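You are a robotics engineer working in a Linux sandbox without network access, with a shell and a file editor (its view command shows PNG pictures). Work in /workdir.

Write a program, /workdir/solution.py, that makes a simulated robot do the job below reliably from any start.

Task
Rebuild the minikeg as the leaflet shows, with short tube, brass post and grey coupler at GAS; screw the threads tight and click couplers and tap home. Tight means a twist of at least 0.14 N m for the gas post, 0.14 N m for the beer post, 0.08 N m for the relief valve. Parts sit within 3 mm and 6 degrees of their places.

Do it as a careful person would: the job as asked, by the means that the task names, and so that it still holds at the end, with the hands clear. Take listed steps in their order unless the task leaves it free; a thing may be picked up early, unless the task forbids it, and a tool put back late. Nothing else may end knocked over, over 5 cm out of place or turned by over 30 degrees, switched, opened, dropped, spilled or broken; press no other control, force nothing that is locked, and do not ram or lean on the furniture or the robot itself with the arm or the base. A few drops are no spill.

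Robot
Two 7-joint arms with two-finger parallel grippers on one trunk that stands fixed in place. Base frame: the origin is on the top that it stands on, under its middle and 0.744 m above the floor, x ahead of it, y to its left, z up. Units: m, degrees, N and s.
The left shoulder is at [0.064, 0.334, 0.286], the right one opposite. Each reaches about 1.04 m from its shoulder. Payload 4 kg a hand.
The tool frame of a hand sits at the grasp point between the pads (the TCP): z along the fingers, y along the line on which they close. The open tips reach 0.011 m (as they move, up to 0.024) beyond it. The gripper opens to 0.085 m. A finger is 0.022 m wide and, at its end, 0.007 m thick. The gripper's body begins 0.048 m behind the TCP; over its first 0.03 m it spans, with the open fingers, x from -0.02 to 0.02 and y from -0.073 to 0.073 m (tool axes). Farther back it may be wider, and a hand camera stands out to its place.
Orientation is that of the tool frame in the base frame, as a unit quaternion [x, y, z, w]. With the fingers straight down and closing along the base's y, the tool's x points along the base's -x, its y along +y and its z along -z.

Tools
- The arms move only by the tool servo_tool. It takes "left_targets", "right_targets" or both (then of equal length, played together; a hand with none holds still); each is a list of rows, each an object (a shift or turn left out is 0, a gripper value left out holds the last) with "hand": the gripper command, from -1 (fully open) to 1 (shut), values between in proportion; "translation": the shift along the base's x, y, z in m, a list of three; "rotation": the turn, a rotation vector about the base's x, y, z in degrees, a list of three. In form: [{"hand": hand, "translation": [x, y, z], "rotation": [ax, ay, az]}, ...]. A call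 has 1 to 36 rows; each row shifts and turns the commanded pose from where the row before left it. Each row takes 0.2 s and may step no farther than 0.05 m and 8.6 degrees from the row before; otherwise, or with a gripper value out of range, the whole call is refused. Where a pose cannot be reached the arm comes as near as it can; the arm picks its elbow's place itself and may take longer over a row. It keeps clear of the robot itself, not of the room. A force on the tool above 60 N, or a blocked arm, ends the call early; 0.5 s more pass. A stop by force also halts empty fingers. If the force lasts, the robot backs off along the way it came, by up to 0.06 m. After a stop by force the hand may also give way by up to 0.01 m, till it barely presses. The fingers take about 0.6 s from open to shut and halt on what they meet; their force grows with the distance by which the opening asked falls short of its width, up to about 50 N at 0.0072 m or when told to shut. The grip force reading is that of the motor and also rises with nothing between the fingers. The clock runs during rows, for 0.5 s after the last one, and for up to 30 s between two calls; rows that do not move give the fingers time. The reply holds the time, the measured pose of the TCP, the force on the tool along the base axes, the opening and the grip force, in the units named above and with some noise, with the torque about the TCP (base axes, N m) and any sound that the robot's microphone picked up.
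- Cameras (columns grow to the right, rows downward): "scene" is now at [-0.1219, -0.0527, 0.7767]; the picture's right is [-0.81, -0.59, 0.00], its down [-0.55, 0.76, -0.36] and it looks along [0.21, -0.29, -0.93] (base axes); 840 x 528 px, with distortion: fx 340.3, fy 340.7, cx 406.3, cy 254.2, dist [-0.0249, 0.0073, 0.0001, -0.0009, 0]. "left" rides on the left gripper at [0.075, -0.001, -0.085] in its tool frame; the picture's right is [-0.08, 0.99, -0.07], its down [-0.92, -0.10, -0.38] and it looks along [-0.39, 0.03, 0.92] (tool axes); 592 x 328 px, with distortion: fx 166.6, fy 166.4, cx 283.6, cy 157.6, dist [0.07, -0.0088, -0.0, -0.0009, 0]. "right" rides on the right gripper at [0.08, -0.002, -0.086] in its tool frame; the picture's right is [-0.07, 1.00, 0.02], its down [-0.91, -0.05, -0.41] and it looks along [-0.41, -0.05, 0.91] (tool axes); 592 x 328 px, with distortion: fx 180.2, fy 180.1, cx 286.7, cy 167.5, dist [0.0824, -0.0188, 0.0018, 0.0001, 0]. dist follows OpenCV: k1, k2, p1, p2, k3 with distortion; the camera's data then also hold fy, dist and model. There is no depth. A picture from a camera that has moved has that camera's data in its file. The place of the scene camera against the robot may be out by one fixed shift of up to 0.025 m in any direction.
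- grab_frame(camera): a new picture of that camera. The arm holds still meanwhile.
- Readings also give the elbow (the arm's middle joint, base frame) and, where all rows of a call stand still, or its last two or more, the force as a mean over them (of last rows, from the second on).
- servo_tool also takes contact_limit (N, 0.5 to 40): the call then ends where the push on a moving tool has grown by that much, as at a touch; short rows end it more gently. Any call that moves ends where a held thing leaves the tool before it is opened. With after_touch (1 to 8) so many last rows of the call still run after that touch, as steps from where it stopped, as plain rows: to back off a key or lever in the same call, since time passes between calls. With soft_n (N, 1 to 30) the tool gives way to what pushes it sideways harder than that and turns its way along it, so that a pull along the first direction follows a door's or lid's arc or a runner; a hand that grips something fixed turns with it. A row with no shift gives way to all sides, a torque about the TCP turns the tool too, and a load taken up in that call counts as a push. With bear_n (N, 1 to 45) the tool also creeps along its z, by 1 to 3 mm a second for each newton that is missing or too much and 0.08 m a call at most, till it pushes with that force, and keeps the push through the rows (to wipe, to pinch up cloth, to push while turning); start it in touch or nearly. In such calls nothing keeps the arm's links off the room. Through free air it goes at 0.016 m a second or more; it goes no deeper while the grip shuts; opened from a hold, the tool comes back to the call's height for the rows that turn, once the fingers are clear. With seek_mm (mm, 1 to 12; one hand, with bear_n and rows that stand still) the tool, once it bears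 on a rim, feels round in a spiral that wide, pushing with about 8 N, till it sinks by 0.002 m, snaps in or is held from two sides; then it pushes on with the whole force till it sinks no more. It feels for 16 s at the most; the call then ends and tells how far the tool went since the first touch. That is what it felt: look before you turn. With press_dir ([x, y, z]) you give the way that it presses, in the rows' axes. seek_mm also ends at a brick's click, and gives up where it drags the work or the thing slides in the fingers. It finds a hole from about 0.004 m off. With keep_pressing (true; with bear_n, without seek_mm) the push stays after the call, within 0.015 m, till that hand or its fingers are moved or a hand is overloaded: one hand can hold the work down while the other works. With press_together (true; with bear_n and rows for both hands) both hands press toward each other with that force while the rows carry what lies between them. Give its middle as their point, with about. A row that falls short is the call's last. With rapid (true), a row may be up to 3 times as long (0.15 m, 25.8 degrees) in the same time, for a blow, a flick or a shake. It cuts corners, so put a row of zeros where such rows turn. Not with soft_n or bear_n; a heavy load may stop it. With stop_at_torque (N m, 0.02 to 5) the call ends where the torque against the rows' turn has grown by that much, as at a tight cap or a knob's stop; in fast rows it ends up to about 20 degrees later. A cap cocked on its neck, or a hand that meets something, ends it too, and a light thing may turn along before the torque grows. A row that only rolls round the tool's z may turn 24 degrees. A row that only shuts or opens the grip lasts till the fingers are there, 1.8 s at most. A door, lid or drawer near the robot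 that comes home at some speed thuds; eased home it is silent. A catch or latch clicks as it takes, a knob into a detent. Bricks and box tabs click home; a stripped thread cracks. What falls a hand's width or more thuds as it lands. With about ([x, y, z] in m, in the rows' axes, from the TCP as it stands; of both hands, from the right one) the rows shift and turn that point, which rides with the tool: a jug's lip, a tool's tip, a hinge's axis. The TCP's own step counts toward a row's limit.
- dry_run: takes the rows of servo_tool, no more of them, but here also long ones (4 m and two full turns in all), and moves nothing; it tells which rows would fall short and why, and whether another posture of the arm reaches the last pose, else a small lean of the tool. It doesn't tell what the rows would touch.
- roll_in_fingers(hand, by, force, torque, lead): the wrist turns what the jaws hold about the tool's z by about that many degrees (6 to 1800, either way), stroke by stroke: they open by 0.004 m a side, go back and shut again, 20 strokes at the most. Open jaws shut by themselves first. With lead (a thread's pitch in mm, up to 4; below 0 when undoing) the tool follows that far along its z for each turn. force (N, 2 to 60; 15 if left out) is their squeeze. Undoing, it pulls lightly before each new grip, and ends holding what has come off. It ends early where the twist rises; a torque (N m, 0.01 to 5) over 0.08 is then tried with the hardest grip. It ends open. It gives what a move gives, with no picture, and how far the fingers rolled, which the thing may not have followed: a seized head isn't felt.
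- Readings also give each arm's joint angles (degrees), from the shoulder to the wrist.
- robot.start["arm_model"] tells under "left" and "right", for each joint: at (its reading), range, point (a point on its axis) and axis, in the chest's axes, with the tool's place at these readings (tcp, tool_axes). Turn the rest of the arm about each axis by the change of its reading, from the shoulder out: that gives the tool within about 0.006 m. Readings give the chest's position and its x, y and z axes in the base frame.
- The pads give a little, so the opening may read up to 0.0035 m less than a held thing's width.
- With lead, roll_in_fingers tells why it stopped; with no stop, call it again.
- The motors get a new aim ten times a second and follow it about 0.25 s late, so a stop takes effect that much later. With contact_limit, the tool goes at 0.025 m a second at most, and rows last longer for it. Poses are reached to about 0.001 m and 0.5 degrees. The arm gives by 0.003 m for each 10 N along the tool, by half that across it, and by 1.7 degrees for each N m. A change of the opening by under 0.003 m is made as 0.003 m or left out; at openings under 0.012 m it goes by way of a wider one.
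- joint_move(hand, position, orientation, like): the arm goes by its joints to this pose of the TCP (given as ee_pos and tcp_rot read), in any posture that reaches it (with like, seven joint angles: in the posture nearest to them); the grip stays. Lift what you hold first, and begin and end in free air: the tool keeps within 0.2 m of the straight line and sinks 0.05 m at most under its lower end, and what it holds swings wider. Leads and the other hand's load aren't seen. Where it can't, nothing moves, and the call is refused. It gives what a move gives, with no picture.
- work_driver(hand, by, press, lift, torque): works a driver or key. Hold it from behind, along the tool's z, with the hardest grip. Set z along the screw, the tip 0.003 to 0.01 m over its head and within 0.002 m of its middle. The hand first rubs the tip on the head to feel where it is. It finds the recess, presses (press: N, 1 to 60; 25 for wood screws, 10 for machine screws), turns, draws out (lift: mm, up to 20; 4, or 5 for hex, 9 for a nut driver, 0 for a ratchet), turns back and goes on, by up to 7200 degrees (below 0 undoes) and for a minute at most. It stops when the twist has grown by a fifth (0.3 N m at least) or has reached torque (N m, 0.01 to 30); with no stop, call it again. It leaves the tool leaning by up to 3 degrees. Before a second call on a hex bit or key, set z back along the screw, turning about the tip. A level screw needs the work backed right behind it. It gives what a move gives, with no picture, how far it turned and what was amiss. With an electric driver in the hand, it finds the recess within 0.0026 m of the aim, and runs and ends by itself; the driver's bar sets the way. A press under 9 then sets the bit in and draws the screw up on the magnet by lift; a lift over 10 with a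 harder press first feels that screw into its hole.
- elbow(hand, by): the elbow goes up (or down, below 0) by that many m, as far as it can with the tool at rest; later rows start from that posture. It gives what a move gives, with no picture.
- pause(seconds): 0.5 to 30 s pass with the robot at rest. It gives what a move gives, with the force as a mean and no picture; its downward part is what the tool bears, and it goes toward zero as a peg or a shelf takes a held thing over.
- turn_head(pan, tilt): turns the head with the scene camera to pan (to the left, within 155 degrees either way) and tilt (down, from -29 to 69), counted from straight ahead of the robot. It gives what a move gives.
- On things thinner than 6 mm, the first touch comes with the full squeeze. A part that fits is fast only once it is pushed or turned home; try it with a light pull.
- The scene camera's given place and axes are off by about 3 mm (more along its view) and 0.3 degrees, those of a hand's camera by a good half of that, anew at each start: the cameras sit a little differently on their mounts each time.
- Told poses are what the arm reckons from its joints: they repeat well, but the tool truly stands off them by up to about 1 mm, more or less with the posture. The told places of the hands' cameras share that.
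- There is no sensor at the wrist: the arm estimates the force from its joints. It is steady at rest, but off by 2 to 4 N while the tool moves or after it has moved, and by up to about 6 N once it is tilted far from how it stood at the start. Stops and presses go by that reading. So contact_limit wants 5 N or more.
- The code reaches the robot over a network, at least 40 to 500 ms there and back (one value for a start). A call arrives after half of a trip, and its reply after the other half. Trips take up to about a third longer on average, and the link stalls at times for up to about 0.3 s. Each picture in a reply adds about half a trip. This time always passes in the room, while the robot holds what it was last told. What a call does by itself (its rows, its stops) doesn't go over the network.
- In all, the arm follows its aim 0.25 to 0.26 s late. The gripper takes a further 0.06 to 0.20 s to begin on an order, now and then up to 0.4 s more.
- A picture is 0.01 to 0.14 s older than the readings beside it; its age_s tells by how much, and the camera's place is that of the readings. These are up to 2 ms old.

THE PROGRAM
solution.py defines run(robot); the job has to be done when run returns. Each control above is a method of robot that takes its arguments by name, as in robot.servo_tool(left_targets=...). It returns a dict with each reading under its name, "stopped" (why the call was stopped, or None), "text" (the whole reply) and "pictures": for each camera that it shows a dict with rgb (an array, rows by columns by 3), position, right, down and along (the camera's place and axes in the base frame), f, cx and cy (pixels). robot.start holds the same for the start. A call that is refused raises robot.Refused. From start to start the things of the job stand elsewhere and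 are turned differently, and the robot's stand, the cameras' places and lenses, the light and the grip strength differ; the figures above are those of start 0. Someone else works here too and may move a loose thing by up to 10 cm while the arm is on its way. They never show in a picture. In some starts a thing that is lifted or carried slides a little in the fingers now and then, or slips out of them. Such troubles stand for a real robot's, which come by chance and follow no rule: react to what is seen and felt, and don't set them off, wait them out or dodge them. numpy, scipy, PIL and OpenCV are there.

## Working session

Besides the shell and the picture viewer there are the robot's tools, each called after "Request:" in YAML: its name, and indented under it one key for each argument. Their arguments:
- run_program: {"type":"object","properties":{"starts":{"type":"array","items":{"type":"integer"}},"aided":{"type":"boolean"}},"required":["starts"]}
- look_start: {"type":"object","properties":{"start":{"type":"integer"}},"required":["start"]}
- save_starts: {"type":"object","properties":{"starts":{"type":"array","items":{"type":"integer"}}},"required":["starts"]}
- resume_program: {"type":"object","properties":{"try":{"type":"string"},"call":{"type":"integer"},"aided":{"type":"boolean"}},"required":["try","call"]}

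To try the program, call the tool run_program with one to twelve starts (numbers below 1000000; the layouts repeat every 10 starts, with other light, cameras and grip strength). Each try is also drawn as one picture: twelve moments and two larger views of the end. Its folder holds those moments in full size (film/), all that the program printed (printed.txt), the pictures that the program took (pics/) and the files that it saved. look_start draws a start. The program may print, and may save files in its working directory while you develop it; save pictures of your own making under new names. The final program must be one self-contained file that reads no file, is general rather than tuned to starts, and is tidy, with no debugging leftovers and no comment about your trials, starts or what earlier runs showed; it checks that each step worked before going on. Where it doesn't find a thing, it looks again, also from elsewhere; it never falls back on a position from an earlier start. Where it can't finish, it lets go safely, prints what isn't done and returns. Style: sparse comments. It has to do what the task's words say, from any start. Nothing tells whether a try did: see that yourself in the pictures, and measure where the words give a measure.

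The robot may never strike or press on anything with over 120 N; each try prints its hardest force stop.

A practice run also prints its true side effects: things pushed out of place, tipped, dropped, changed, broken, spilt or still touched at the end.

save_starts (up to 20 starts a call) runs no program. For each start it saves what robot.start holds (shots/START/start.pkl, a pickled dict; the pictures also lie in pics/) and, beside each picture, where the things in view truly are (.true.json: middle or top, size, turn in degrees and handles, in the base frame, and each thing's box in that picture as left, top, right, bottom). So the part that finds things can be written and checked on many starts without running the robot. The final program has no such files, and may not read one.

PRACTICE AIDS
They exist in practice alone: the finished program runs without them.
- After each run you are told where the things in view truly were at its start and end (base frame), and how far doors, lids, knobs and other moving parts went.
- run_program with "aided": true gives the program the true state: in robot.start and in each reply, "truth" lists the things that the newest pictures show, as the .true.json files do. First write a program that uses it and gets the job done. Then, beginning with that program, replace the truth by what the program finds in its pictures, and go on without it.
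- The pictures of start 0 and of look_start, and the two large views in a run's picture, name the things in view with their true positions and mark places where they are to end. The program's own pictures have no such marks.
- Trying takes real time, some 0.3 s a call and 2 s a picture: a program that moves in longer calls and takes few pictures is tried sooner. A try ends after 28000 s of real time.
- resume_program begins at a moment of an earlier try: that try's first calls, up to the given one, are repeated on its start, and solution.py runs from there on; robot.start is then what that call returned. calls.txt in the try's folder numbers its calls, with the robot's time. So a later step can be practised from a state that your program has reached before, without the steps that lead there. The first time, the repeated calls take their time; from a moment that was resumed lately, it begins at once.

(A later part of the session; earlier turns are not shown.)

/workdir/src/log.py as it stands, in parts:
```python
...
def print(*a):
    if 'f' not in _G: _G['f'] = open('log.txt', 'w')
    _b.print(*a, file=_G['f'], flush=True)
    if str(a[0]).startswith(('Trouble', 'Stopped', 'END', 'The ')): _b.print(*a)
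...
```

Request:
run_program:
  starts: [60,61,62,63,64,65,66,67,68,69]
  aided: true

```text
start 60: the simulator could not run this start; take another

start 61: the program ran to its end; ended at 3914 s after 1664 calls; force stops 0; side effects: hb gas coupler on the floor; picture: runs/025_start61/film.png
truly, at the start (base frame, m): party minikeg middle [0.305, -0.256, 0.07], turned -64.0 degrees; short dip tube middle [0.271, -0.548, 0.014], turned 42.0 degrees; poppet middle [0.346, -0.613, 0.013], turned -1.0 degrees; long dip tube middle [0.187, 0.004, 0.06], turned 29.0 degrees; poppet middle [0.224, 0.054, 0.046], turned -93.0 degrees; gas post middle [0.317, -0.086, 0.005], turned -164.0 degrees; gas coupler middle [0.229, -0.516, 0.005], turned -96.0 degrees; beer post middle [0.333, -0.511, 0.005], turned 151.0 degrees; beer coupler middle [0.409, -0.007, 0.008], turned -40.0 degrees; keg tap middle [0.277, 0.092, 0.054], turned 54.0 degrees
truly, at the end (base frame, m): party minikeg middle [0.303, -0.258, 0.07], turned -65.0 degrees; gas post middle [0.279, -0.206, 0.159], turned -29.0 degrees; beer post middle [0.328, -0.311, 0.159], turned 139.0 degrees; beer coupler middle [0.328, -0.311, 0.186], turned 88.0 degrees; relief valve middle [0.274, -0.272, 0.152], turned 46.0 degrees; keg tap middle [0.31, -0.319, 0.229], turned -66.0 degrees; low oak block middle [0.123, -0.575, 0.002], turned 122.0 degrees
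Trouble with the relief valve: it has slipped out of the hand
Trouble with the short tube: it has slipped out of the hand
Trouble with the gas coupler: it has slipped out of the hand
Stopped (dev goes on): the gas coupler is not in sight
Trouble with the beer coupler: it has slipped out of the hand
Trouble with the tap: it has slipped out of the hand
END t=3914 calls 1664 pics 293 cpu 436

start 62: the simulator could not run this start; take another

start 63: the simulator could not run this start; take another

start 64: the program ran to its end; ended at 3656 s after 1373 calls; force stops 0; side effects: none; picture: runs/025_start64/film.png
truly, at the start (base frame, m): party minikeg middle [0.276, -0.274, 0.073], turned -146.0 degrees; short dip tube middle [0.043, -0.439, 0.018], turned 72.0 degrees; poppet middle [0.407, -0.655, 0.016], turned 46.0 degrees; long dip tube middle [0.224, -0.08, 0.063], turned -140.0 degrees; poppet middle [0.214, -0.019, 0.049], turned -127.0 degrees; gas post middle [0.334, -0.049, 0.009], turned 22.0 degrees; gas coupler middle [0.288, -0.459, 0.009], turned -175.0 degrees; beer post middle [0.403, -0.465, 0.009], turned -64.0 degrees; beer coupler middle [0.182, 0.114, 0.011], turned 117.0 degrees; relief valve middle [0.441, -0.543, 0.006], turned -101.0 degrees; keg tap middle [0.225, 0.045, 0.057], turned 99.0 degrees; low oak block middle [0.212, -0.61, 0.006], turned 147.0 degrees
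truly, at the end (base frame, m): party minikeg middle [0.275, -0.273, 0.073], turned -146.0 degrees; poppet middle [0.31, -0.416, 0.002], turned -31.0 degrees; long dip tube middle [0.228, -0.259, 0.143], turned 53.0 degrees; gas post middle [0.324, -0.241, 0.163], turned -52.0 degrees; gas coupler middle [0.329, -0.249, 0.19], turned -149.0 degrees; beer post middle [0.227, -0.305, 0.163], turned 172.0 degrees; beer coupler middle [0.227, -0.305, 0.19], turned -68.0 degrees; relief valve middle [0.258, -0.246, 0.155], turned -61.0 degrees; keg tap middle [0.258, -0.127, 0.003], turned -111.0 degrees; low oak block middle [0.212, -0.61, 0.006], turned 147.0 degrees; leaflet middle [-0.03, -0.689, 0.128], turned 87.0 degrees
Trouble with the short tube: it has slipped out of the hand
Trouble with the long tube: it has slipped out of the hand
Trouble with the long tube: no way to pick it up
Trouble with the long tube: no way to pick it up
Trouble with the long tube: no way to pick it up
Trouble with the long tube: no way to pick it up
Trouble with the long tube: no way to pick it up
Stopped (dev goes on): the long tube could not be fitted
Trouble with the poppet: it has slipped out of the hand
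Trouble with the poppet: the fingers did not close on it
Trouble with the poppet: the fingers did not close on it
The poppet is missing from the BEER port
Trouble with the poppet: no way to pick it up
Trouble with the poppet: it has slipped out of the hand
Trouble with the poppet: no way to pick it up
Trouble with the poppet: no way to pick it up
Trouble with the poppet: no way to pick it up
Trouble with the poppet: no way to pick it up
Stopped (dev goes on): the poppet could not be fitted
Trouble with the gas post: it has slipped out of the hand
Trouble with the gas coupler: it has slipped out of the hand
Trouble with the beer coupler: it has slipped out of the hand
Trouble with the tap: it has slipped out of the hand
Trouble with the tap: no way to pick it up
Trouble with the tap: no way to pick it up
Trouble with the tap: no way to pick it up
Trouble with the tap: no way to pick it up
Trouble with the tap: no way to pick it up
Stopped (dev goes on): the tap could not be fitted
END t=3655 calls 1373 pics 317 cpu 480

start 65: the program ran to its end; ended at 1954 s after 852 calls; force stops 0; side effects: none; picture: runs/025_start65/film.png
truly, at the start (base frame, m): party minikeg middle [0.219, -0.206, 0.076], turned 87.0 degrees; short dip tube middle [0.299, -0.376, 0.02], turned 5.0 degrees; long dip tube middle [0.171, 0.007, 0.065], turned 41.0 degrees; poppet middle [0.198, 0.063, 0.051], turned 38.0 degrees; gas post middle [0.364, 0.074, 0.011], turned 61.0 degrees; gas coupler middle [0.364, -0.454, 0.011], turned -118.0 degrees; beer post middle [0.385, -0.076, 0.011], turned 95.0 degrees; beer coupler middle [0.397, -0.319, 0.014], turned -111.0 degrees; relief valve middle [0.243, -0.364, 0.008], turned 58.0 degrees; keg tap middle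 [0.242, 0.111, 0.059], turned 65.0 degrees
truly, at the end (base frame, m): party minikeg middle [0.22, -0.205, 0.076], turned 87.0 degrees; gas post middle [0.216, -0.263, 0.165], turned -122.0 degrees; gas coupler middle [0.207, -0.262, 0.192], turned 89.0 degrees; beer post middle [0.223, -0.147, 0.165], turned -44.0 degrees; beer coupler middle [0.223, -0.147, 0.192], turned -117.0 degrees; relief valve middle [0.252, -0.207, 0.158], turned -54.0 degrees; keg tap middle [0.243, -0.148, 0.235], turned 87.0 degrees; low oak block middle [0.096, -0.485, 0.008], turned 41.0 degrees
Trouble with the relief valve: it has slipped out of the hand
Trouble with the poppet: it has slipped out of the hand
Trouble with the gas post: it has slipped out of the hand
Trouble with the beer coupler: it has slipped out of the hand
END t=1954 calls 852 pics 161 cpu 245

start 66: the simulator could not run this start; take another

start 67: the program ran to its end; ended at 2164 s after 1017 calls; force stops 0; side effects: none; picture: runs/025_start67/film.png
truly, at the start (base frame, m): party minikeg middle [0.265, -0.3, 0.074], turned -143.0 degrees; short dip tube middle [0.264, -0.664, 0.019], turned 165.0 degrees; poppet middle [0.385, -0.557, 0.017], turned -100.0 degrees; long dip tube middle [0.194, -0.083, 0.064], turned 100.0 degrees; poppet middle [0.18, -0.023, 0.05], turned 79.0 degrees; gas post middle [0.353, 0.055, 0.01], turned -160.0 degrees; gas coupler middle [0.361, -0.617, 0.009], turned -18.0 degrees; beer post middle [0.317, -0.069, 0.01], turned 177.0 degrees; beer coupler middle [0.427, -0.536, 0.012], turned 69.0 degrees; relief valve middle [0.111, -0.475, 0.007], turned 23.0 degrees; keg tap middle [0.187, 0.042, 0.058], turned 102.0 degrees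; low oak block middle [0.197, -0.56, 0.007], turned 61.0 degrees; leaflet middle [-0.079, -0.623, 0.129], turned 85.0 degrees
truly, at the end (base frame, m): party minikeg middle [0.265, -0.299, 0.074], turned -143.0 degrees; gas post middle [0.311, -0.264, 0.164], turned 12.0 degrees; gas coupler middle [0.317, -0.272, 0.191], turned -144.0 degrees; beer post middle [0.218, -0.334, 0.164], turned -49.0 degrees; beer coupler middle [0.218, -0.334, 0.191], turned -153.0 degrees; relief valve middle [0.246, -0.273, 0.156], turned 178.0 degrees; keg tap middle [0.206, -0.317, 0.233], turned -144.0 degrees; low oak block middle [0.197, -0.56, 0.007], turned 61.0 degrees; leaflet middle [-0.079, -0.623, 0.129], turned 85.0 degrees
Trouble with the short tube: it has slipped out of the hand
Trouble with the long tube: it has slipped out of the hand
Trouble with the poppet: it has slipped out of the hand
Trouble with the poppet: the fingers did not close on it
Trouble with the gas post: it has slipped out of the hand
Trouble with the beer post: it has slipped out of the hand
Trouble with the gas coupler: it has slipped out of the hand
Trouble with the tap: it has slipped out of the hand
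END t=2164 calls 1017 pics 209 cpu 267

start 68: the program ran to its end; ended at 3331 s after 1338 calls; force stops 0; side effects: hb beer stand tipped; hb keg tap on the floor; picture: runs/025_start68/film.png
truly, at the start (base frame, m): party minikeg middle [0.29, -0.29, 0.075], turned -22.0 degrees; short dip tube middle [0.194, -0.517, 0.019], turned 28.0 degrees; poppet middle [0.336, -0.583, 0.018], turned 178.0 degrees; long dip tube middle [0.226, -0.065, 0.065], turned -52.0 degrees; poppet middle [0.223, -0.003, 0.051], turned 152.0 degrees; gas post middle [0.465, -0.489, 0.01], turned -64.0 degrees; gas coupler middle [0.392, -0.602, 0.01], turned 79.0 degrees; beer post middle [0.373, -0.003, 0.01], turned -40.0 degrees; beer coupler middle [0.354, 0.113, 0.013], turned -35.0 degrees; relief valve middle [0.465, -0.605, 0.007], turned -47.0 degrees; keg tap middle [0.239, 0.06, 0.059], turned 94.0 degrees; low oak block middle [0.26, -0.588, 0.007], turned 85.0 degrees; high oak block middle [0.223, -0.003, 0.017], turned 94.0 degrees; leaflet middle [0.05, -0.617, 0.13], turned 94.0 degrees
truly, at the end (base frame, m): party minikeg middle [0.29, -0.289, 0.075], turned -22.0 degrees; poppet middle [0.343, -0.312, 0.167], turned -153.0 degrees; gas post middle [0.236, -0.267, 0.165], turned 56.0 degrees; gas coupler middle [0.179, -0.279, 0.01], turned 130.0 degrees; beer post middle [0.325, -0.017, 0.05], turned -130.0 degrees; beer coupler middle [0.406, 0.183, 0.013], turned -135.0 degrees; relief valve middle [0.444, 0.094, 0.007], turned -157.0 degrees; leaflet middle [0.05, -0.617, 0.13], turned 94.0 degrees; low oak block middle [0.26, -0.588, 0.007], turned 85.0 degrees
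Trouble with the relief valve: the fingers did not close on it
Trouble with the relief valve: it has slipped out of the hand
Stopped (dev goes on): the relief valve is not in sight
Trouble with the short tube: it has slipped out of the hand
Trouble with the poppet: it has slipped out of the hand
Trouble with the gas post: it has slipped out of the hand
Trouble with the beer post: the beer post is no longer where it was
Trouble with the beer post: the hand met something on its way down
Trouble with the beer post: the hand met something on its way down
Trouble with the beer post: it has slipped out of the hand
Stopped (dev goes on): the beer post is not in sight
Trouble with the gas coupler: it has slipped out of the hand
Trouble with the gas coupler: no way to pick it up
Trouble with the gas coupler: no way to pick it up
Trouble with the gas coupler: no way to pick it up
Trouble with the gas coupler: no way to pick it up
Trouble with the gas coupler: no way to pick it up
Stopped (dev goes on): the gas coupler could not be fitted
END t=3331 calls 1338 pics 367 cpu 543

start 69: the simulator could not run this start; take another
```

```bash
cd /workdir && ls runs | grep 025; cp -r runs/025_start* data/; for s in 61 64 65 67 68; do echo == $s; grep RESULT data/025_start$s/log.txt; done; ls runs/025_start60 runs/025_start62 2>/dev/null; free -m
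```

```text
025_start60
025_start61
025_start62
025_start63
025_start64
025_start65
025_start66
025_start67
025_start68
025_start69
== 61
RESULT ok  relief valve from z34 went 36 to [ 127. -368.    2.] tilt 90 err 0.8 share 0.56 pics 52+6 dt 34
RESULT ok  short tube from z49 went 1 to [ 271. -548.   14.] tilt 0 err 1.2 share 0.58 pics 69+4 dt 16
RESULT ok  tap from z89 went 150 to [374.   6.   0.] tilt 90 err 0.9 share 0.54 pics 272+10 dt 52
== 64
RESULT ok  short tube from z86 went 1 to [  43. -439.   18.] tilt 0 err 1.1 share 0.72 pics 61+8 dt 94
RESULT ok  long tube from z298 went 71 to [ 193. -125.    2.] tilt 89 err 1.4 share 0.57 pics 76+14 dt 84
RESULT ok  poppet from z107 went 38 to [ 406. -578.    2.] tilt 90 err 3.0 share 0.55 pics 113+6 dt 28
RESULT ok  gas post from z53 went 7 to [323. -52.   9.] tilt 90 err 1.9 share 0.72 pics 202+7 dt 32
RESULT BAD gas coupler from z69 went 22 to [ 263. -554.   20.] tilt 93 err 15.8 share 0.59 pics 229+7 dt 34
RESULT ok  beer coupler from z46 went 19 to [307. 147.  12.] tilt 94 err 2.2 share 0.66 pics 255+5 dt 22
RESULT ok  tap from z227 went 48 to [ 243. -132.    3.] tilt 90 err 1.3 share 0.51 pics 271+7 dt 38
== 65
RESULT ok  relief valve from z247 went 32 to [ 289. -303.    8.] tilt 90 err 0.4 share 0.61 pics 47+8 dt 50
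RESULT ok  poppet from z136 went 48 to [ 276. -499.    4.] tilt 90 err 1.6 share 0.40 pics 85+9 dt 40
RESULT ok  gas post from z70 went 85 to [418.  33.  11.] tilt 90 err 0.9 share 0.59 pics 104+7 dt 28
RESULT ok  beer coupler from z64 went 10 to [ 381. -357.   14.] tilt 94 err 1.1 share 0.63 pics 141+5 dt 23
== 67
RESULT ok  short tube from z196 went 0 to [ 288. -463.   19.] tilt 0 err 1.0 share 0.62 pics 61+5 dt 21
RESULT ok  long tube from z123 went 2 to [193. -84.  64.] tilt 0 err 2.3 share 0.68 pics 73+3 dt 15
RESULT ok  poppet from z48 went 41 to [ 345. -563.    3.] tilt 90 err 1.2 share 0.52 pics 89+6 dt 23
RESULT ok  gas post from z60 went 73 to [335. -24.  10.] tilt 90 err 0.8 share 0.66 pics 113+7 dt 39
RESULT ok  beer post from z69 went 28 to [265.  29.  10.] tilt 90 err 0.7 share 0.52 pics 140+8 dt 34
RESULT ok  gas coupler from z53 went 68 to [288. 147.   9.] tilt 94 err 1.2 share 0.62 pics 163+5 dt 17
RESULT ok  tap from z89 went 129 to [295.  56.   4.] tilt 90 err 0.2 share 0.58 pics 189+9 dt 38
== 68
RESULT BAD relief valve from z78 went 210 to [274. 137. -10.] tilt 175 err inf pics 61+54 dt 425
RESULT ok  short tube from z202 went 1 to [ 240. -303.  159.] tilt 0 err 2.4 share 0.46 pics 120+8 dt 58
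RESULT ok  poppet from z170 went 32 to [ 398. -376.    3.] tilt 90 err 0.6 share 0.41 pics 146+13 dt 98
RESULT ok  gas post from z91 went 32 to [ 360. -710.   10.] tilt 90 err 0.8 share 0.74 pics 180+7 dt 34
RESULT BAD beer post from z70 went 12 to [325. -17.  50.] tilt 90 err inf pics 226+109 dt 806
RESULT ok  gas coupler from z243 went 125 to [ 179. -279.   10.] tilt 94 err 0.9 share 0.59 pics 344+10 dt 82
runs/025_start60:
log.txt
pics
printed.txt
solution.py

runs/025_start62:
log.txt
pics
printed.txt
solution.py
               total        used        free      shared  buff/cache   available
Mem:            3984         396        2113          13        1725        3588
Swap:              0           0           0
```

```bash
cd /workdir && for s in 60 62 63 66 69; do echo == $s; grep -E "RESULT|^Trouble|Stopped" data/025_start$s/log.txt | cut -c1-150; tail -2 data/025_start$s/log.txt | cut -c1-150; ls data/025_start$s/pics | wc -l; stat -c %y runs/025_start$s/log.txt; done; dmesg 2>/dev/null | tail -20; ps aux --sort=-rss | head -5
```

```text
== 60
    touch -> 149.6 seen 149.1
  calibrate -> [ 229.1 -301.9   -3.8] 93.0 true [0.229, -0.302] -0.004 93.0 [ 0.  -0.7  0.5] [ 0.   0.1 -0.1] [-1.7 -0.1  2.1] [0.  0.  0.1]
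54
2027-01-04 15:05:15.251494779 +0000
== 62
    touch -> 149.4 seen 150.1
  calibrate -> [ 292.2 -299.    -4. ] 106.7 true [0.292, -0.299] -0.004 107.0 [ 1.8 -0.5 -0.3] [ 0. -0. -0.] [ 0.   0.9 -0.5] [-0.1  0.   0. ]
54
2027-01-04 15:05:07.547495065 +0000
== 63
    touch -> 152.9 seen 152.8
  calibrate -> [219.5 -76.   -0.5] -103.0 true [0.22, -0.076] -0.001 -103.0 [ 1.2 -1.9  1.1] [-0.1  0.1  0.1] [ 0.9  2.8 -1.7] [ 0.1  0.  -0. ]
52
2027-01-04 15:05:34.455494067 +0000
== 66
    touch -> 149.1 seen 149.5
  calibrate -> [ 236.8 -266.3   -4.2] 97.5 true [0.236, -0.266] -0.005 98.0 [-0.3  0.3  3.5] [-0. -0. -0.] [ 0.7  2.4 -3.4] [-0.  0.  0.]
52
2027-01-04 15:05:07.275495075 +0000
== 69
    touch -> 149.2 seen 149.0
  calibrate -> [ 299.9 -279.8   -4.2] 57.4 true [0.299, -0.28] -0.005 57.0 [0.3 0.3 1. ] [-0.1 -0.   0. ] [ 1.   2.  -0.4] [-0.1  0.  -0. ]
60
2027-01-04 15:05:01.315495296 +0000
USER       PID %CPU %MEM    VSZ   RSS TTY      STAT START   TIME COMMAND
root         1  0.5  0.3  66316 14516 ?        S<Ll 07:06   2:57 /process_api --firecracker-init --addr 0.0.0.0:2024 --max-ws-buffer-size 32768 --block-local-connections --log-vsock-port 5002 --control-vsock-port 5001 --listen-vsock-port 2024 --tcp-readiness-only --auth-required
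agent    11205  0.0  0.1   7112  4200 ?        R    16:32   0:00 ps aux --sort=-rss
agent      686  0.0  0.0   6124  3624 ?        Ss   07:06   0:00 bash /dev/fd/3
```

```bash
cd /workdir && grep -vE "sight_keg|sag ->|load truth|lower |roll_in|shows_seated" data/025_start68/log.txt | cut -c1-170 | sed -n '20,75p'
```

```text
  examine t=398 n=145 pic=41 [ 391.8 -591.9   -2.3] 0.000 promise 1.15
    examine -> gas coupler [ 387.8 -609.9   13.3] tilt 94 share 0.60 ev 253 true-mine [ 0.5 -0.4 -0.6] tilt 93/94
  examine t=421 n=150 pic=43 [ 337.8 -582.9   -2.3] 0.000 promise 1.15
    examine -> poppet [ 336.5 -582.9   18.2] tilt 0 share 0.66 ev 100 true-mine [-0.5 -0.1 -0.2] tilt 0/0
  examine t=440 n=155 pic=45 [ 190.8 -516.9   -2.3] 0.000 promise 1.15
    examine -> short tube [ 194.6 -516.3   20.1] tilt 0 share 0.68 ev 141 true-mine [-0.6 -0.7 -1.1] tilt 0/0
advance t=458 n=159 pic=47 relief valve lid
  pick t=458 n=159 pic=47 relief valve right slant 60 open 34 q [-49.  46. -30. 129. 126.  36.  42.]
    confirm t=479 n=164 pic=47 
      confirm -> moved [ 0.3 -0.2 -0. ] true-mine [-1.  -0.1 -0.8] tilt 90/90
  set_down t=489 n=170 pic=49 
advance t=515 n=182 pic=49 relief valve lid
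    examine t=515 n=182 pic=49 [416.5  54.7  -2.3] 0.000 promise 2.00
      examine -> relief valve [416.  55.  12.] tilt 0 share 0.72 ev 138 true-mine [-1. -0. -0.] tilt 0/0
  pick t=534 n=189 pic=51 relief valve left slant 0 open 34 q [ 38.  41.   0. 105.   0.  34.  29.]
    confirm t=541 n=191 pic=51 
      confirm -> moved [ 0.3 -0.1 -0. ] true-mine [-1.3  0.1 -0. ] tilt 0/0
Trouble with the relief valve: the fingers did not close on it
recover t=551 n=196 pic=52 
advance t=552 n=197 pic=52 relief valve lid
    examine t=552 n=197 pic=52 [416.3  54.9  -2.3] 0.000 promise 2.00
      examine -> None
    busy_sites t=566 n=207 pic=57 [416.3  54.9  -2.3] 0.16 ['relief valve']
      busy_sites -> [1.15, 0.45, 0.43, 0.33]
    examine t=566 n=207 pic=57 [466.8  59.1  -2.3] 0.000 promise 1.15
      examine -> relief valve [470.4  60.7   7.4] tilt 90 share 0.71 ev 140 true-mine [-1.4 -0.7 -0.4] tilt 90/90
  pick t=574 n=211 pic=59 relief valve left slant 60 open 34 q [ 49.  43.   0. 121.  96.  24.  34.]
    confirm t=587 n=214 pic=59 
      confirm -> moved [ 0.4 -0.2 -0. ] true-mine [-1.8 -0.5 -0.4] tilt 90/90
DROP relief valve [470.3  61.1  77.8]
Trouble with the relief valve: it has slipped out of the hand
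recover t=602 n=223 pic=61 
  set_down t=603 n=224 pic=61 
advance t=603 n=224 pic=61 relief valve lid
    busy_sites t=614 n=231 pic=64 [456.5  58.9  -2.3] 0.16 ['relief valve']
      busy_sites -> [1.15]
    examine t=614 n=231 pic=64 [463.8  80.1  -2.3] 0.000 promise 1.15
      examine -> None
    busy_sites t=642 n=243 pic=70 [463.8  80.1  -2.3] 0.16 ['relief valve']
      busy_sites -> [1.1, 0.31]
    examine t=642 n=243 pic=70 [496.8 116.1  -2.3] 0.000 promise 1.10
      examine -> None
    busy_sites t=672 n=261 pic=79 [456.5  58.9  -2.3] 0.32 ['relief valve']
      busy_sites -> [0.48, 0.45, 0.42]
    examine t=672 n=261 pic=79 [484.8 392.1  -2.3] 0.000 promise 0.48
      examine -> None
    examine t=679 n=265 pic=81 [340.8 389.1  -2.3] 0.000 promise 0.45
      examine -> None
    examine t=688 n=269 pic=83 [178.8 -87.9  -2.3] 0.000 promise 0.42
      examine -> None
    examine t=709 n=277 pic=85 [265.8  77.1  -2.3] 0.000 promise 0.31
      examine -> None
    busy_sites t=944 n=376 pic=110 [ 150.8 -301.9   -2.5] 0.8 ['relief valve']
      busy_sites -> [0.78, 0.71, 0.61]
    examine t=944 n=376 pic=110 [-211.2  227.1   -2.3] 0.000 promise 0.78
      examine -> None
```

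View /workdir/runs/025_start68/film.png

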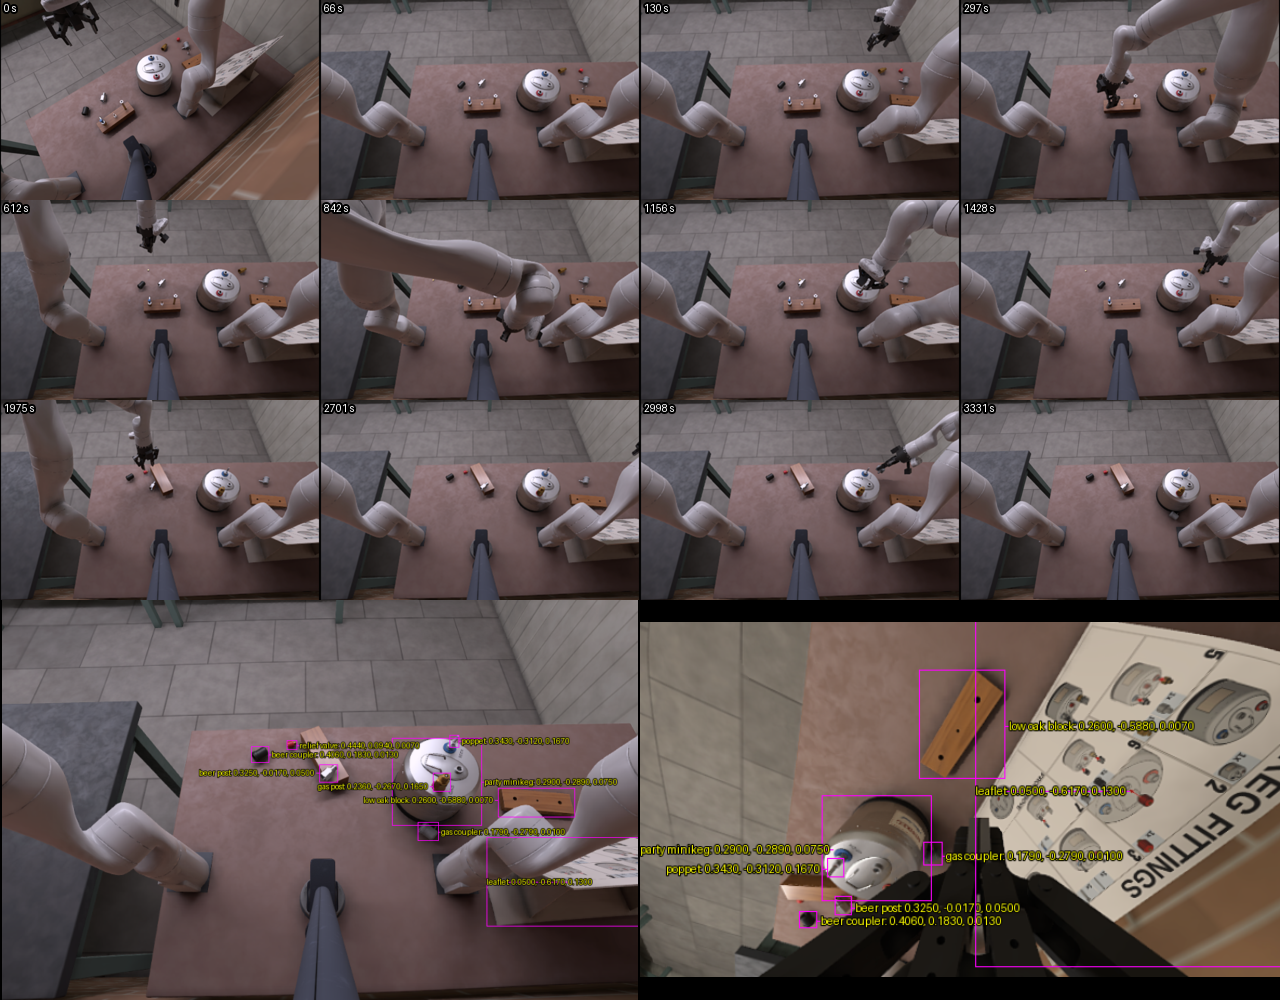

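```bash
cd /workdir && grep -vE "sight_keg|sag ->|load truth|lower |roll_in|shows_seated" data/025_start68/log.txt | cut -c1-170 | awk '/advance.*beer post/{f=1} f' | head -48; cat calls.py; python calls.py 025_start68 189-197
```

```text
advance t=1870 n=751 pic=196 beer post BEER
  pick t=1870 n=751 pic=196 beer post left slant 60 open 44 q [45. 61.  0. 68. -2. 81. -4.]
    confirm t=1877 n=754 pic=196 
Trouble with the beer post: the beer post is no longer where it was
recover t=1877 n=755 pic=197 
advance t=1894 n=762 pic=198 beer post BEER
    examine t=1894 n=762 pic=198 [372.9  -3.6  -2.3] 0.000 promise 2.00
      examine -> None
    examine t=1916 n=771 pic=200 [353.2 113.7  -2.3] 0.000 promise 2.00
      examine -> None
    busy_sites t=1935 n=780 pic=204 [353.2 113.7  -2.3] 0.16 ['beer post', 'beer coupler']
      busy_sites -> [1.15, 1.15, 1.15, 1.15, 0.97]
    examine t=1935 n=780 pic=204 [364.8  44.1  -2.3] 0.000 promise 1.15
      examine -> beer post [352.5  48.4  10.7] tilt 90 share 0.57 ev 171 true-mine [-0.5 -0.4 -0.7] tilt 90/90
    examine t=1943 n=784 pic=206 [445.8  95.1  -2.3] 0.000 promise 1.15
      examine -> None
    examine t=1975 n=793 pic=210 [418.8 176.1  -2.3] 0.000 promise 1.15
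      examine -> beer coupler [405.8 183.4  12.9] tilt 94 share 0.75 ev 232 true-mine [ 0.2 -0.4  0.1] tilt 94/94
  pick t=1989 n=797 pic=212 beer post left slant 60 open 44 q [ 39.  55.   0.  83.  -7.  71. -10.]
    confirm t=1999 n=799 pic=212 
      confirm -> moved [0.1 0.1 0. ] true-mine [-0.6 -0.5 -0.7] tilt 90/90
      [802 servo_tool] stopped in row 12 (left hand): the force on the tool changed by as much as was asked; the commanded pose now lies on the row's line, as far along a
Trouble with the beer post: the hand met something on its way down
recover t=2006 n=803 pic=213 
advance t=2022 n=810 pic=214 beer post BEER
    examine t=2022 n=810 pic=214 [352.6  48.5  -2.3] 0.000 promise 2.00
      examine -> beer post [352.4  48.5  10.8] tilt 90 share 0.46 ev 226 true-mine [-0.4 -0.5 -0.8] tilt 90/90
  pick t=2056 n=824 pic=218 beer post left slant 60 open 44 q [ 38.  55.   0.  83.  -7.  71. -10.]
    confirm t=2063 n=826 pic=218 
      confirm -> moved [ 0.5 -0.1 -0. ] true-mine [-1.  -0.4 -0.8] tilt 90/90
      [829 servo_tool] stopped in row 12 (left hand): the force on the tool changed by as much as was asked; the commanded pose now lies on the row's line, as far along a
Trouble with the beer post: the hand met something on its way down
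recover t=2070 n=830 pic=219 
advance t=2086 n=837 pic=220 beer post BEER
    examine t=2086 n=837 pic=220 [353.   48.4  -2.3] 0.000 promise 2.00
      examine -> beer post [352.4  48.7  10.9] tilt 90 share 0.45 ev 223 true-mine [-0.4 -0.7 -0.9] tilt 90/90
  pick t=2120 n=851 pic=224 beer post left slant 60 open 44 q [ 38.  55.   0.  83.  -7.  71. -10.]
    confirm t=2128 n=853 pic=224 
      confirm -> moved [-0.6  0.  -0. ] true-mine [ 0.1 -0.7 -0.9] tilt 90/90
  set_down t=2138 n=859 pic=226 
DROP beer post [332.8  -7.5  70.3]
Trouble with the beer post: it has slipped out of the hand
recover t=2146 n=863 pic=226 
  set_down t=2148 n=864 pic=226 
advance t=2161 n=870 pic=227 beer post BEER
    examine t=2161 n=870 pic=227 [223.4  -2.5  37.5] 0.000 promise 1.13
      examine -> None
    busy_sites t=2187 n=881 pic=232 [336.   -2.3  -2.3] 0.16 ['beer post']
import pickle, sys, numpy as np
np.set_printoptions(precision=1, suppress=True, linewidth=220)
rec = pickle.load(open(f'data/{sys.argv[1]}/rec.pkl', 'rb'))
for n, c, a, tag, r in rec['calls']:
    if any(int(s.split('-')[0]) <= n <= int(s.split('-')[-1]) for s in sys.argv[2:]):
        h = a.get('hand') or a.get('camera') or ('left' if 'left_targets' in a else 'right'); rows = a.get(h + '_targets', [])
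        if h + '_ee_pos' not in r: print(n, c); continue
        sh = sum((np.array(w.get('translation', [0, 0, 0.])) for w in rows), np.zeros(3)) * 1000
        print(n, c[:5], h[0], len(rows), sh, {k: v for k, v in a.items() if k in ('contact_limit', 'bear_n', 'by')} or '', 'hand' if rows and 'hand' in rows[0] else '', 't', r['clock'], np.array(r[h + '_ee_pos']) * 1000, 'F', np.array(r[h + '_ft_force']), 'Tq', np.array(r[h + '_ft_torque']) * 100, 'w %.1f' % (r[h + '_gripper_width'] * 1000), r.get('heard') or '', (r['stopped'] or '')[:50])
189 grab_frame
190 servo l 1 [0. 0. 0.]  hand t 538.1 [429.   66.6  88.6] F [-1.3  1.4  1.8] Tq [-11. -11. -21.] w 34.4  
191 joint l 0 [0. 0. 0.]   t 541.4 [415.8  55.  103.3] F [-0.3  1.   0.5] Tq [  9.  -8. -17.] w 34.4  
192 grab_frame
193 servo l 1 [ 0.3 -0.1 -0. ]   t 543.5 [415.8  55.  103.1] F [-0.3  1.   0.5] Tq [  9.  -9. -17.] w 34.4  
194 servo l 12 [  0.   0. -70.] {'contact_limit': 10}  t 547.3 [415.9  55.3  34.1] F [-0.3 -0.2  3.5] Tq [ 10. -17. -14.] w 34.4  
195 servo l 1 [0. 0. 0.]  hand t 549.0 [416.   55.1  34.4] F [-0.3 -0.2  3.4] Tq [  9. -17. -15.] w 0.0  
196 servo l 1 [0. 0. 0.]  hand t 550.6 [416.   55.2  34.3] F [-0.2 -0.2  3.4] Tq [  8. -17. -15.] w 34.0  
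197 servo l 3 [ 0.  0. 50.]   t 552.2 [416.1  55.1  84.7] F [-1.2  1.   0.7] Tq [  8. -34.   2.] w 34.0  
```

```bash
cd /workdir && cat > track.py <<'E'
import pickle, sys, numpy as np
np.set_printoptions(precision=0, suppress=True, linewidth=220)
rec = pickle.load(open(f'data/{sys.argv[1]}/rec.pkl', 'rb'))
for name in sys.argv[2:]:
    last = None; li = None
    for i, p in enumerate(rec['pics']):
        ts = [t for t in p['truth'] or [] if t['name'] == name]
        if not ts: continue
        cur = np.array([[*np.array(t['centre']) * 1000, t['tilt']] for t in ts])
        if last is None or any(np.abs(last - c).max(1).min() > 3 for c in cur):
            print(name, 'pic', i, '(last seen', li, ') n', p['n'], 't', p['read']['clock'], cur.round().tolist(), [t['yaw'] for t in ts], p['tag'][-30:]); last = cur if last is None or name != 'poppet' else np.vstack([last, cur])
        li = i
E
python track.py 025_start68 'high oak block' 'relief valve' 'keg tap' | cut -c1-170; python - <<'E'
import pickle
rec = pickle.load(open('/workdir/data/025_start68/rec.pkl', 'rb'))
for n,c,a,tag,r in rec['calls']:
    if r.get('heard'): print(n,c,tag,r['clock'],r['heard'])
E
```

```text
high oak block pic 3 (last seen None ) n 17 t 34.6 [[223.0, -3.0, 17.0, 0.0]] [94.0] calibrate
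high oak block pic 192 (last seen 191 ) n 711 t 1688.8 [[227.0, -41.0, 17.0, 0.0]] [95.0] advance/pick/sag
high oak block pic 195 (last seen 194 ) n 751 t 1869.8 [[390.0, 2.0, 17.0, 180.0]] [24.0] advance/fit
high oak block pic 219 (last seen 218 ) n 837 t 2086.4 [[392.0, -2.0, 17.0, 180.0]] [26.0] audit
relief valve pic 0 (last seen None ) n 7 t 13.2 [[465.0, -605.0, 7.0, 90.0]] [-47.0] 
relief valve pic 49 (last seen 48 ) n 187 t 529.4 [[415.0, 55.0, 12.0, 0.0]] [-30.0] advance/search/examine
relief valve pic 52 (last seen 51 ) n 199 t 554.0 [[469.0, 60.0, 7.0, 90.0]] [-84.0] advance/search/examine
relief valve pic 61 (last seen 60 ) n 227 t 609.0 [[457.0, 76.0, -10.0, 179.0]] [-143.0] advance/search/sweep
relief valve pic 62 (last seen 61 ) n 229 t 611.8 [[464.0, 81.0, -10.0, 179.0]] [-144.0] advance/search/sweep
relief valve pic 63 (last seen 62 ) n 231 t 614.5 [[471.0, 86.0, -10.0, 179.0]] [-145.0] advance/search/sweep
relief valve pic 64 (last seen 63 ) n 233 t 617.5 [[479.0, 91.0, -10.0, 179.0]] [-146.0] advance/search/examine
relief valve pic 65 (last seen 64 ) n 235 t 621.5 [[489.0, 97.0, -10.0, 179.0]] [-148.0] advance/search/examine
relief valve pic 66 (last seen 65 ) n 237 t 628.4 [[497.0, 106.0, -11.0, 180.0]] [-151.0] advance/search/examine
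relief valve pic 67 (last seen 66 ) n 239 t 635.6 [[499.0, 113.0, -10.0, 179.0]] [-153.0] advance/search/sweep
relief valve pic 69 (last seen 68 ) n 243 t 642.4 [[498.0, 120.0, -10.0, 179.0]] [-155.0] advance/search/sweep
relief valve pic 71 (last seen 70 ) n 247 t 648.7 [[497.0, 125.0, -10.0, 179.0]] [-157.0] advance/search/examine
relief valve pic 72 (last seen 71 ) n 249 t 653.0 [[499.0, 129.0, -10.0, 179.0]] [-158.0] advance/search/sweep
relief valve pic 75 (last seen 74 ) n 255 t 661.9 [[497.0, 134.0, -10.0, 179.0]] [-160.0] advance/search/sweep
relief valve pic 77 (last seen 76 ) n 259 t 668.7 [[498.0, 139.0, -10.0, 179.0]] [-161.0] advance/search/sweep
relief valve pic 79 (last seen 78 ) n 263 t 676.1 [[498.0, 143.0, -10.0, 179.0]] [-161.0] advance/search/examine
relief valve pic 80 (last seen 79 ) n 265 t 679.4 [[496.0, 145.0, -10.0, 175.0]] [-160.0] advance/search/examine
relief valve pic 81 (last seen 80 ) n 267 t 683.2 [[497.0, 150.0, -10.0, 175.0]] [-158.0] advance/search/examine
relief valve pic 82 (last seen 81 ) n 269 t 687.8 [[498.0, 155.0, -10.0, 175.0]] [-155.0] advance/search/examine
relief valve pic 83 (last seen 82 ) n 274 t 699.4 [[496.0, 169.0, -10.0, 175.0]] [-148.0] advance/search/examine
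relief valve pic 84 (last seen 83 ) n 277 t 709.1 [[496.0, 181.0, -10.0, 175.0]] [-142.0] advance/search/examine
relief valve pic 85 (last seen 84 ) n 281 t 717.7 [[494.0, 191.0, -10.0, 175.0]] [-136.0] advance/search/examine
relief valve pic 86 (last seen 85 ) n 283 t 722.1 [[493.0, 196.0, -10.0, 175.0]] [-134.0] advance/search/examine
relief valve pic 87 (last seen 86 ) n 285 t 728.1 [[491.0, 203.0, -10.0, 175.0]] [-130.0] advance/search/sweep
relief valve pic 88 (last seen 87 ) n 288 t 733.8 [[489.0, 209.0, -10.0, 175.0]] [-127.0] advance/search/sweep
relief valve pic 89 (last seen 88 ) n 291 t 739.5 [[487.0, 216.0, -10.0, 175.0]] [-123.0] advance/search/sweep
relief valve pic 90 (last seen 89 ) n 293 t 744.0 [[485.0, 221.0, -10.0, 175.0]] [-120.0] advance/search/sweep
relief valve pic 91 (last seen 90 ) n 297 t 754.0 [[479.0, 231.0, -10.0, 175.0]] [-114.0] advance/search/sweep
relief valve pic 93 (last seen 92 ) n 301 t 761.7 [[473.0, 239.0, -10.0, 175.0]] [-110.0] advance/search/sweep
relief valve pic 94 (last seen 93 ) n 304 t 766.1 [[470.0, 243.0, -10.0, 175.0]] [-107.0] advance/search/sweep
relief valve pic 95 (last seen 94 ) n 312 t 786.0 [[453.0, 259.0, -10.0, 175.0]] [-95.0] advance/search/sweep
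relief valve pic 96 (last seen 95 ) n 316 t 796.0 [[443.0, 266.0, -10.0, 175.0]] [-89.0] advance/search/sweep
relief valve pic 97 (last seen 96 ) n 319 t 803.0 [[436.0, 270.0, -10.0, 175.0]] [-85.0] advance/search/sweep
relief valve pic 98 (last seen 97 ) n 324 t 815.8 [[423.0, 276.0, -10.0, 175.0]] [-77.0] advance/search/sweep
relief valve pic 99 (last seen 98 ) n 329 t 828.0 [[409.0, 280.0, -10.0, 175.0]] [-70.0] advance/search/sweep
relief valve pic 100 (last seen 99 ) n 335 t 841.2 [[392.0, 283.0, -10.0, 175.0]] [-62.0] advance/search/sweep
relief valve pic 101 (last seen 100 ) n 341 t 857.3 [[373.0, 282.0, -11.0, 175.0]] [-52.0] advance/search/sweep
relief valve pic 102 (last seen 101 ) n 345 t 866.7 [[361.0, 280.0, -10.0, 175.0]] [-46.0] advance/search/sweep
relief valve pic 103 (last seen 102 ) n 350 t 878.9 [[347.0, 276.0, -10.0, 175.0]] [-39.0] advance/search/sweep
relief valve pic 104 (last seen 103 ) n 353 t 884.3 [[341.0, 274.0, -11.0, 175.0]] [-35.0] advance/search/sweep
relief valve pic 105 (last seen 104 ) n 358 t 896.4 [[328.0, 268.0, -10.0, 175.0]] [-28.0] advance/search/sweep
relief valve pic 106 (last seen 105 ) n 361 t 903.0 [[321.0, 263.0, -10.0, 175.0]] [-24.0] advance/search/sweep
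relief valve pic 107 (last seen 106 ) n 369 t 925.1 [[301.0, 246.0, -10.0, 175.0]] [-10.0] advance/search/sweep
relief valve pic 108 (last seen 107 ) n 373 t 936.2 [[292.0, 236.0, -10.0, 175.0]] [-3.0] advance/search/sweep
relief valve pic 109 (last seen 108 ) n 376 t 943.9 [[287.0, 228.0, -10.0, 175.0]] [1.0] advance/search/sweep
relief valve pic 110 (last seen 109 ) n 385 t 971.5 [[274.0, 196.0, -10.0, 175.0]] [18.0] advance/search/examine
relief valve pic 111 (last seen 110 ) n 394 t 996.5 [[270.0, 167.0, -10.0, 175.0]] [33.0] advance/search/examine
relief valve pic 112 (last seen 111 ) n 398 t 1005.9 [[271.0, 156.0, -10.0, 175.0]] [39.0] advance/search/examine
relief valve pic 113 (last seen 112 ) n 400 t 1010.0 [[271.0, 151.0, -11.0, 175.0]] [41.0] advance/search/examine
relief valve pic 114 (last seen 113 ) n 405 t 1022.4 [[274.0, 137.0, -10.0, 175.0]] [49.0] advance/search/examine
relief valve pic 115 (last seen 114 ) n 410 t 1034.5 [[279.0, 123.0, -10.0, 175.0]] [56.0] advance/devclose
relief valve pic 116 (last seen 115 ) n 412 t 1038.3 [[281.0, 119.0, -10.0, 175.0]] [59.0] advance/devclose
relief valve pic 117 (last seen 116 ) n 414 t 1041.6 [[283.0, 115.0, -10.0, 175.0]] [61.0] advance/devclose
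relief valve pic 118 (last seen 117 ) n 421 t 1057.7 [[293.0, 99.0, -10.0, 175.0]] [70.0] advance/pick/confirm
relief valve pic 119 (last seen 118 ) n 425 t 1065.2 [[299.0, 92.0, -10.0, 175.0]] [75.0] advance/pick/sag
relief valve pic 120 (last seen 119 ) n 436 t 1085.9 [[318.0, 75.0, -11.0, 175.0]] [88.0] advance/search/examine
relief valve pic 121 (last seen 120 ) n 438 t 1091.2 [[323.0, 72.0, -10.0, 175.0]] [91.0] advance/search/examine
relief valve pic 122 (last seen 121 ) n 440 t 1097.9 [[331.0, 67.0, -10.0, 175.0]] [95.0] advance/search/examine
relief valve pic 123 (last seen 122 ) n 442 t 1106.7 [[339.0, 59.0, -11.0, 175.0]] [100.0] advance/search/examine
relief valve pic 124 (last seen 123 ) n 445 t 1118.1 [[350.0, 45.0, -11.0, 175.0]] [106.0] advance/search/sweep
relief valve pic 125 (last seen 124 ) n 449 t 1126.2 [[358.0, 36.0, -10.0, 175.0]] [111.0] advance/search/sweep
relief valve pic 126 (last seen 125 ) n 451 t 1129.7 [[362.0, 32.0, -10.0, 175.0]] [113.0] advance/search/sweep
relief valve pic 127 (last seen 126 ) n 454 t 1136.0 [[369.0, 26.0, -10.0, 175.0]] [116.0] advance/search/sweep
relief valve pic 128 (last seen 127 ) n 457 t 1141.4 [[375.0, 21.0, -11.0, 175.0]] [119.0] advance/pick/confirm
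relief valve pic 129 (last seen 128 ) n 461 t 1148.7 [[384.0, 15.0, -10.0, 175.0]] [124.0] advance/pick/sag
relief valve pic 130 (last seen 129 ) n 464 t 1153.2 [[390.0, 11.0, -10.0, 175.0]] [126.0] advance/fit/sag
relief valve pic 132 (last seen 131 ) n 480 t 1173.8 [[418.0, -2.0, -10.0, 175.0]] [138.0] advance/fit
relief valve pic 133 (last seen 132 ) n 483 t 1179.5 [[426.0, -4.0, -10.0, 175.0]] [141.0] advance/pick/confirm
relief valve pic 134 (last seen 133 ) n 487 t 1187.0 [[437.0, -6.0, -10.0, 175.0]] [145.0] advance/pick/sag
relief valve pic 135 (last seen 134 ) n 491 t 1195.4 [[450.0, -8.0, -10.0, 175.0]] [150.0] advance/fit/sag
relief valve pic 137 (last seen 136 ) n 507 t 1220.1 [[486.0, -8.0, -10.0, 175.0]] [164.0] advance/fit
relief valve pic 138 (last seen 137 ) n 509 t 1225.7 [[495.0, -6.0, -10.0, 175.0]] [167.0] advance/fit/audit
relief valve pic 139 (last seen 138 ) n 512 t 1230.9 [[502.0, -5.0, -10.0, 175.0]] [170.0] advance/pick/confirm
relief valve pic 141 (last seen 140 ) n 519 t 1244.4 [[504.0, 1.0, -10.0, 175.0]] [177.0] advance/fit/sag
relief valve pic 143 (last seen 142 ) n 531 t 1259.5 [[502.0, 10.0, -10.0, 175.0]] [-173.0] advance/fit
relief valve pic 144 (last seen 143 ) n 535 t 1267.1 [[502.0, 15.0, -10.0, 175.0]] [-168.0] advance/pick/confirm
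relief valve pic 145 (last seen 144 ) n 539 t 1274.5 [[502.0, 22.0, -10.0, 175.0]] [-163.0] advance/pick/sag
relief valve pic 146 (last seen 145 ) n 547 t 1288.1 [[502.0, 35.0, -10.0, 175.0]] [-154.0] audit
relief valve pic 148 (last seen 147 ) n 552 t 1296.2 [[501.0, 43.0, -10.0, 175.0]] [-149.0] advance/search/sweep
relief valve pic 150 (last seen 149 ) n 556 t 1301.8 [[500.0, 50.0, -10.0, 175.0]] [-146.0] advance/search/sweep
relief valve pic 151 (last seen 150 ) n 559 t 1311.4 [[501.0, 61.0, -10.0, 175.0]] [-140.0] advance/search/examine
relief valve pic 152 (last seen 151 ) n 563 t 1322.2 [[501.0, 74.0, -10.0, 175.0]] [-134.0] advance/search/examine
relief valve pic 153 (last seen 152 ) n 567 t 1333.7 [[501.0, 90.0, -10.0, 175.0]] [-127.0] advance/search/examine
relief valve pic 154 (last seen 153 ) n 570 t 1346.0 [[498.0, 106.0, -10.0, 175.0]] [-119.0] advance/search/examine
relief valve pic 155 (last seen 154 ) n 573 t 1358.0 [[496.0, 122.0, -10.0, 175.0]] [-112.0] advance/search/examine
relief valve pic 156 (last seen 155 ) n 575 t 1362.9 [[495.0, 129.0, -10.0, 175.0]] [-110.0] advance/search/examine
relief valve pic 157 (last seen 156 ) n 577 t 1369.6 [[494.0, 138.0, -10.0, 175.0]] [-106.0] advance/search/examine
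relief valve pic 158 (last seen 157 ) n 579 t 1377.3 [[492.0, 150.0, -10.0, 175.0]] [-101.0] advance/search/examine
relief valve pic 159 (last seen 158 ) n 589 t 1410.8 [[473.0, 196.0, -10.0, 175.0]] [-83.0] advance/search/examine
relief valve pic 160 (last seen 159 ) n 592 t 1419.7 [[466.0, 207.0, -10.0, 175.0]] [-78.0] advance/search/examine
relief valve pic 161 (last seen 160 ) n 595 t 1428.1 [[458.0, 216.0, -10.0, 175.0]] [-73.0] advance/search/examine
relief valve pic 162 (last seen 161 ) n 597 t 1433.7 [[452.0, 222.0, -10.0, 175.0]] [-70.0] advance/search/examine
relief valve pic 163 (last seen 162 ) n 599 t 1437.9 [[448.0, 227.0, -10.0, 175.0]] [-67.0] advance/search/examine
relief valve pic 164 (last seen 163 ) n 601 t 1446.0 [[439.0, 234.0, -10.0, 175.0]] [-63.0] advance/search/examine
relief valve pic 165 (last seen 164 ) n 603 t 1449.6 [[434.0, 238.0, -10.0, 175.0]] [-61.0] advance/search/sweep
relief valve pic 166 (last seen 165 ) n 605 t 1453.7 [[429.0, 241.0, -10.0, 175.0]] [-59.0] advance/search/sweep
relief valve pic 167 (last seen 166 ) n 607 t 1458.7 [[423.0, 245.0, -10.0, 175.0]] [-56.0] advance/search/sweep
relief valve pic 168 (last seen 167 ) n 609 t 1461.5 [[419.0, 247.0, -10.0, 175.0]] [-54.0] advance/search/sweep
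relief valve pic 169 (last seen 168 ) n 612 t 1466.8 [[412.0, 251.0, -11.0, 175.0]] [-51.0] advance/search/examine
relief valve pic 170 (last seen 169 ) n 614 t 1470.3 [[408.0, 254.0, -11.0, 175.0]] [-49.0] advance/search/examine
relief valve pic 171 (last seen 170 ) n 616 t 1476.9 [[399.0, 258.0, -11.0, 175.0]] [-46.0] advance/search/examine
relief valve pic 172 (last seen 171 ) n 618 t 1486.7 [[385.0, 262.0, -10.0, 175.0]] [-40.0] advance/search/examine
relief valve pic 173 (last seen 172 ) n 622 t 1500.0 [[365.0, 266.0, -10.0, 175.0]] [-32.0] advance/pick/confirm
relief valve pic 174 (last seen 173 ) n 626 t 1507.7 [[353.0, 267.0, -10.0, 175.0]] [-28.0] advance/pick/sag
relief valve pic 175 (last seen 174 ) n 631 t 1520.0 [[336.0, 266.0, -10.0, 175.0]] [-21.0] advance/fit/sag
relief valve pic 177 (last seen 176 ) n 643 t 1535.4 [[315.0, 263.0, -11.0, 175.0]] [-12.0] advance/fit
relief valve pic 178 (last seen 177 ) n 647 t 1549.9 [[294.0, 257.0, -10.0, 175.0]] [-4.0] advance/pick/confirm
relief valve pic 179 (last seen 178 ) n 651 t 1557.7 [[284.0, 252.0, -10.0, 175.0]] [0.0] advance/pick/sag
relief valve pic 180 (last seen 179 ) n 662 t 1582.9 [[254.0, 233.0, -11.0, 175.0]] [14.0] audit
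relief valve pic 182 (last seen 181 ) n 666 t 1590.4 [[246.0, 225.0, -10.0, 175.0]] [19.0] advance/search/sweep
relief valve pic 184 (last seen 183 ) n 670 t 1597.8 [[238.0, 218.0, -10.0, 175.0]] [23.0] advance/search/sweep
relief valve pic 185 (last seen 184 ) n 672 t 1600.7 [[235.0, 214.0, -10.0, 175.0]] [25.0] advance/search/examine
relief valve pic 186 (last seen 185 ) n 674 t 1604.1 [[232.0, 210.0, -10.0, 175.0]] [27.0] advance/search/examine
relief valve pic 187 (last seen 186 ) n 678 t 1619.7 [[219.0, 191.0, -10.0, 175.0]] [35.0] advance/pick/confirm
relief valve pic 188 (last seen 187 ) n 682 t 1627.2 [[215.0, 182.0, -10.0, 175.0]] [40.0] advance/pick/sag
relief valve pic 189 (last seen 188 ) n 698 t 1658.9 [[203.0, 135.0, -10.0, 175.0]] [58.0] advance/search/examine
relief valve pic 190 (last seen 189 ) n 704 t 1674.7 [[203.0, 111.0, -10.0, 175.0]] [67.0] advance/search/examine
relief valve pic 191 (last seen 190 ) n 707 t 1681.6 [[203.0, 101.0, -10.0, 175.0]] [70.0] advance/pick/confirm
relief valve pic 192 (last seen 191 ) n 711 t 1688.8 [[208.0, 91.0, 8.0, 180.0]] [74.0] advance/pick/sag
relief valve pic 193 (last seen 192 ) n 715 t 1697.0 [[201.0, 68.0, -10.0, 179.0]] [72.0] advance/fit/sag
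relief valve pic 195 (last seen 194 ) n 751 t 1869.8 [[444.0, 94.0, 7.0, 90.0]] [-157.0] advance/fit
keg tap pic 0 (last seen None ) n 7 t 13.2 [[239.0, 60.0, 59.0, 0.0]] [94.0] 
keg tap pic 192 (last seen 191 ) n 711 t 1688.8 [[236.0, 35.0, 59.0, 0.0]] [137.0] advance/pick/sag
keg tap pic 195 (last seen 194 ) n 751 t 1869.8 [[346.0, 546.0, -735.0, 90.0]] [70.0] advance/fit
542 servo_tool advance/fit 1281.2 thud
727 servo_tool advance/fit/screw 1723.7 thud, thud
728 roll_in_fingers advance/fit/screw 1732.2 thud
1237 servo_tool advance/fit 3066.3 thud
```

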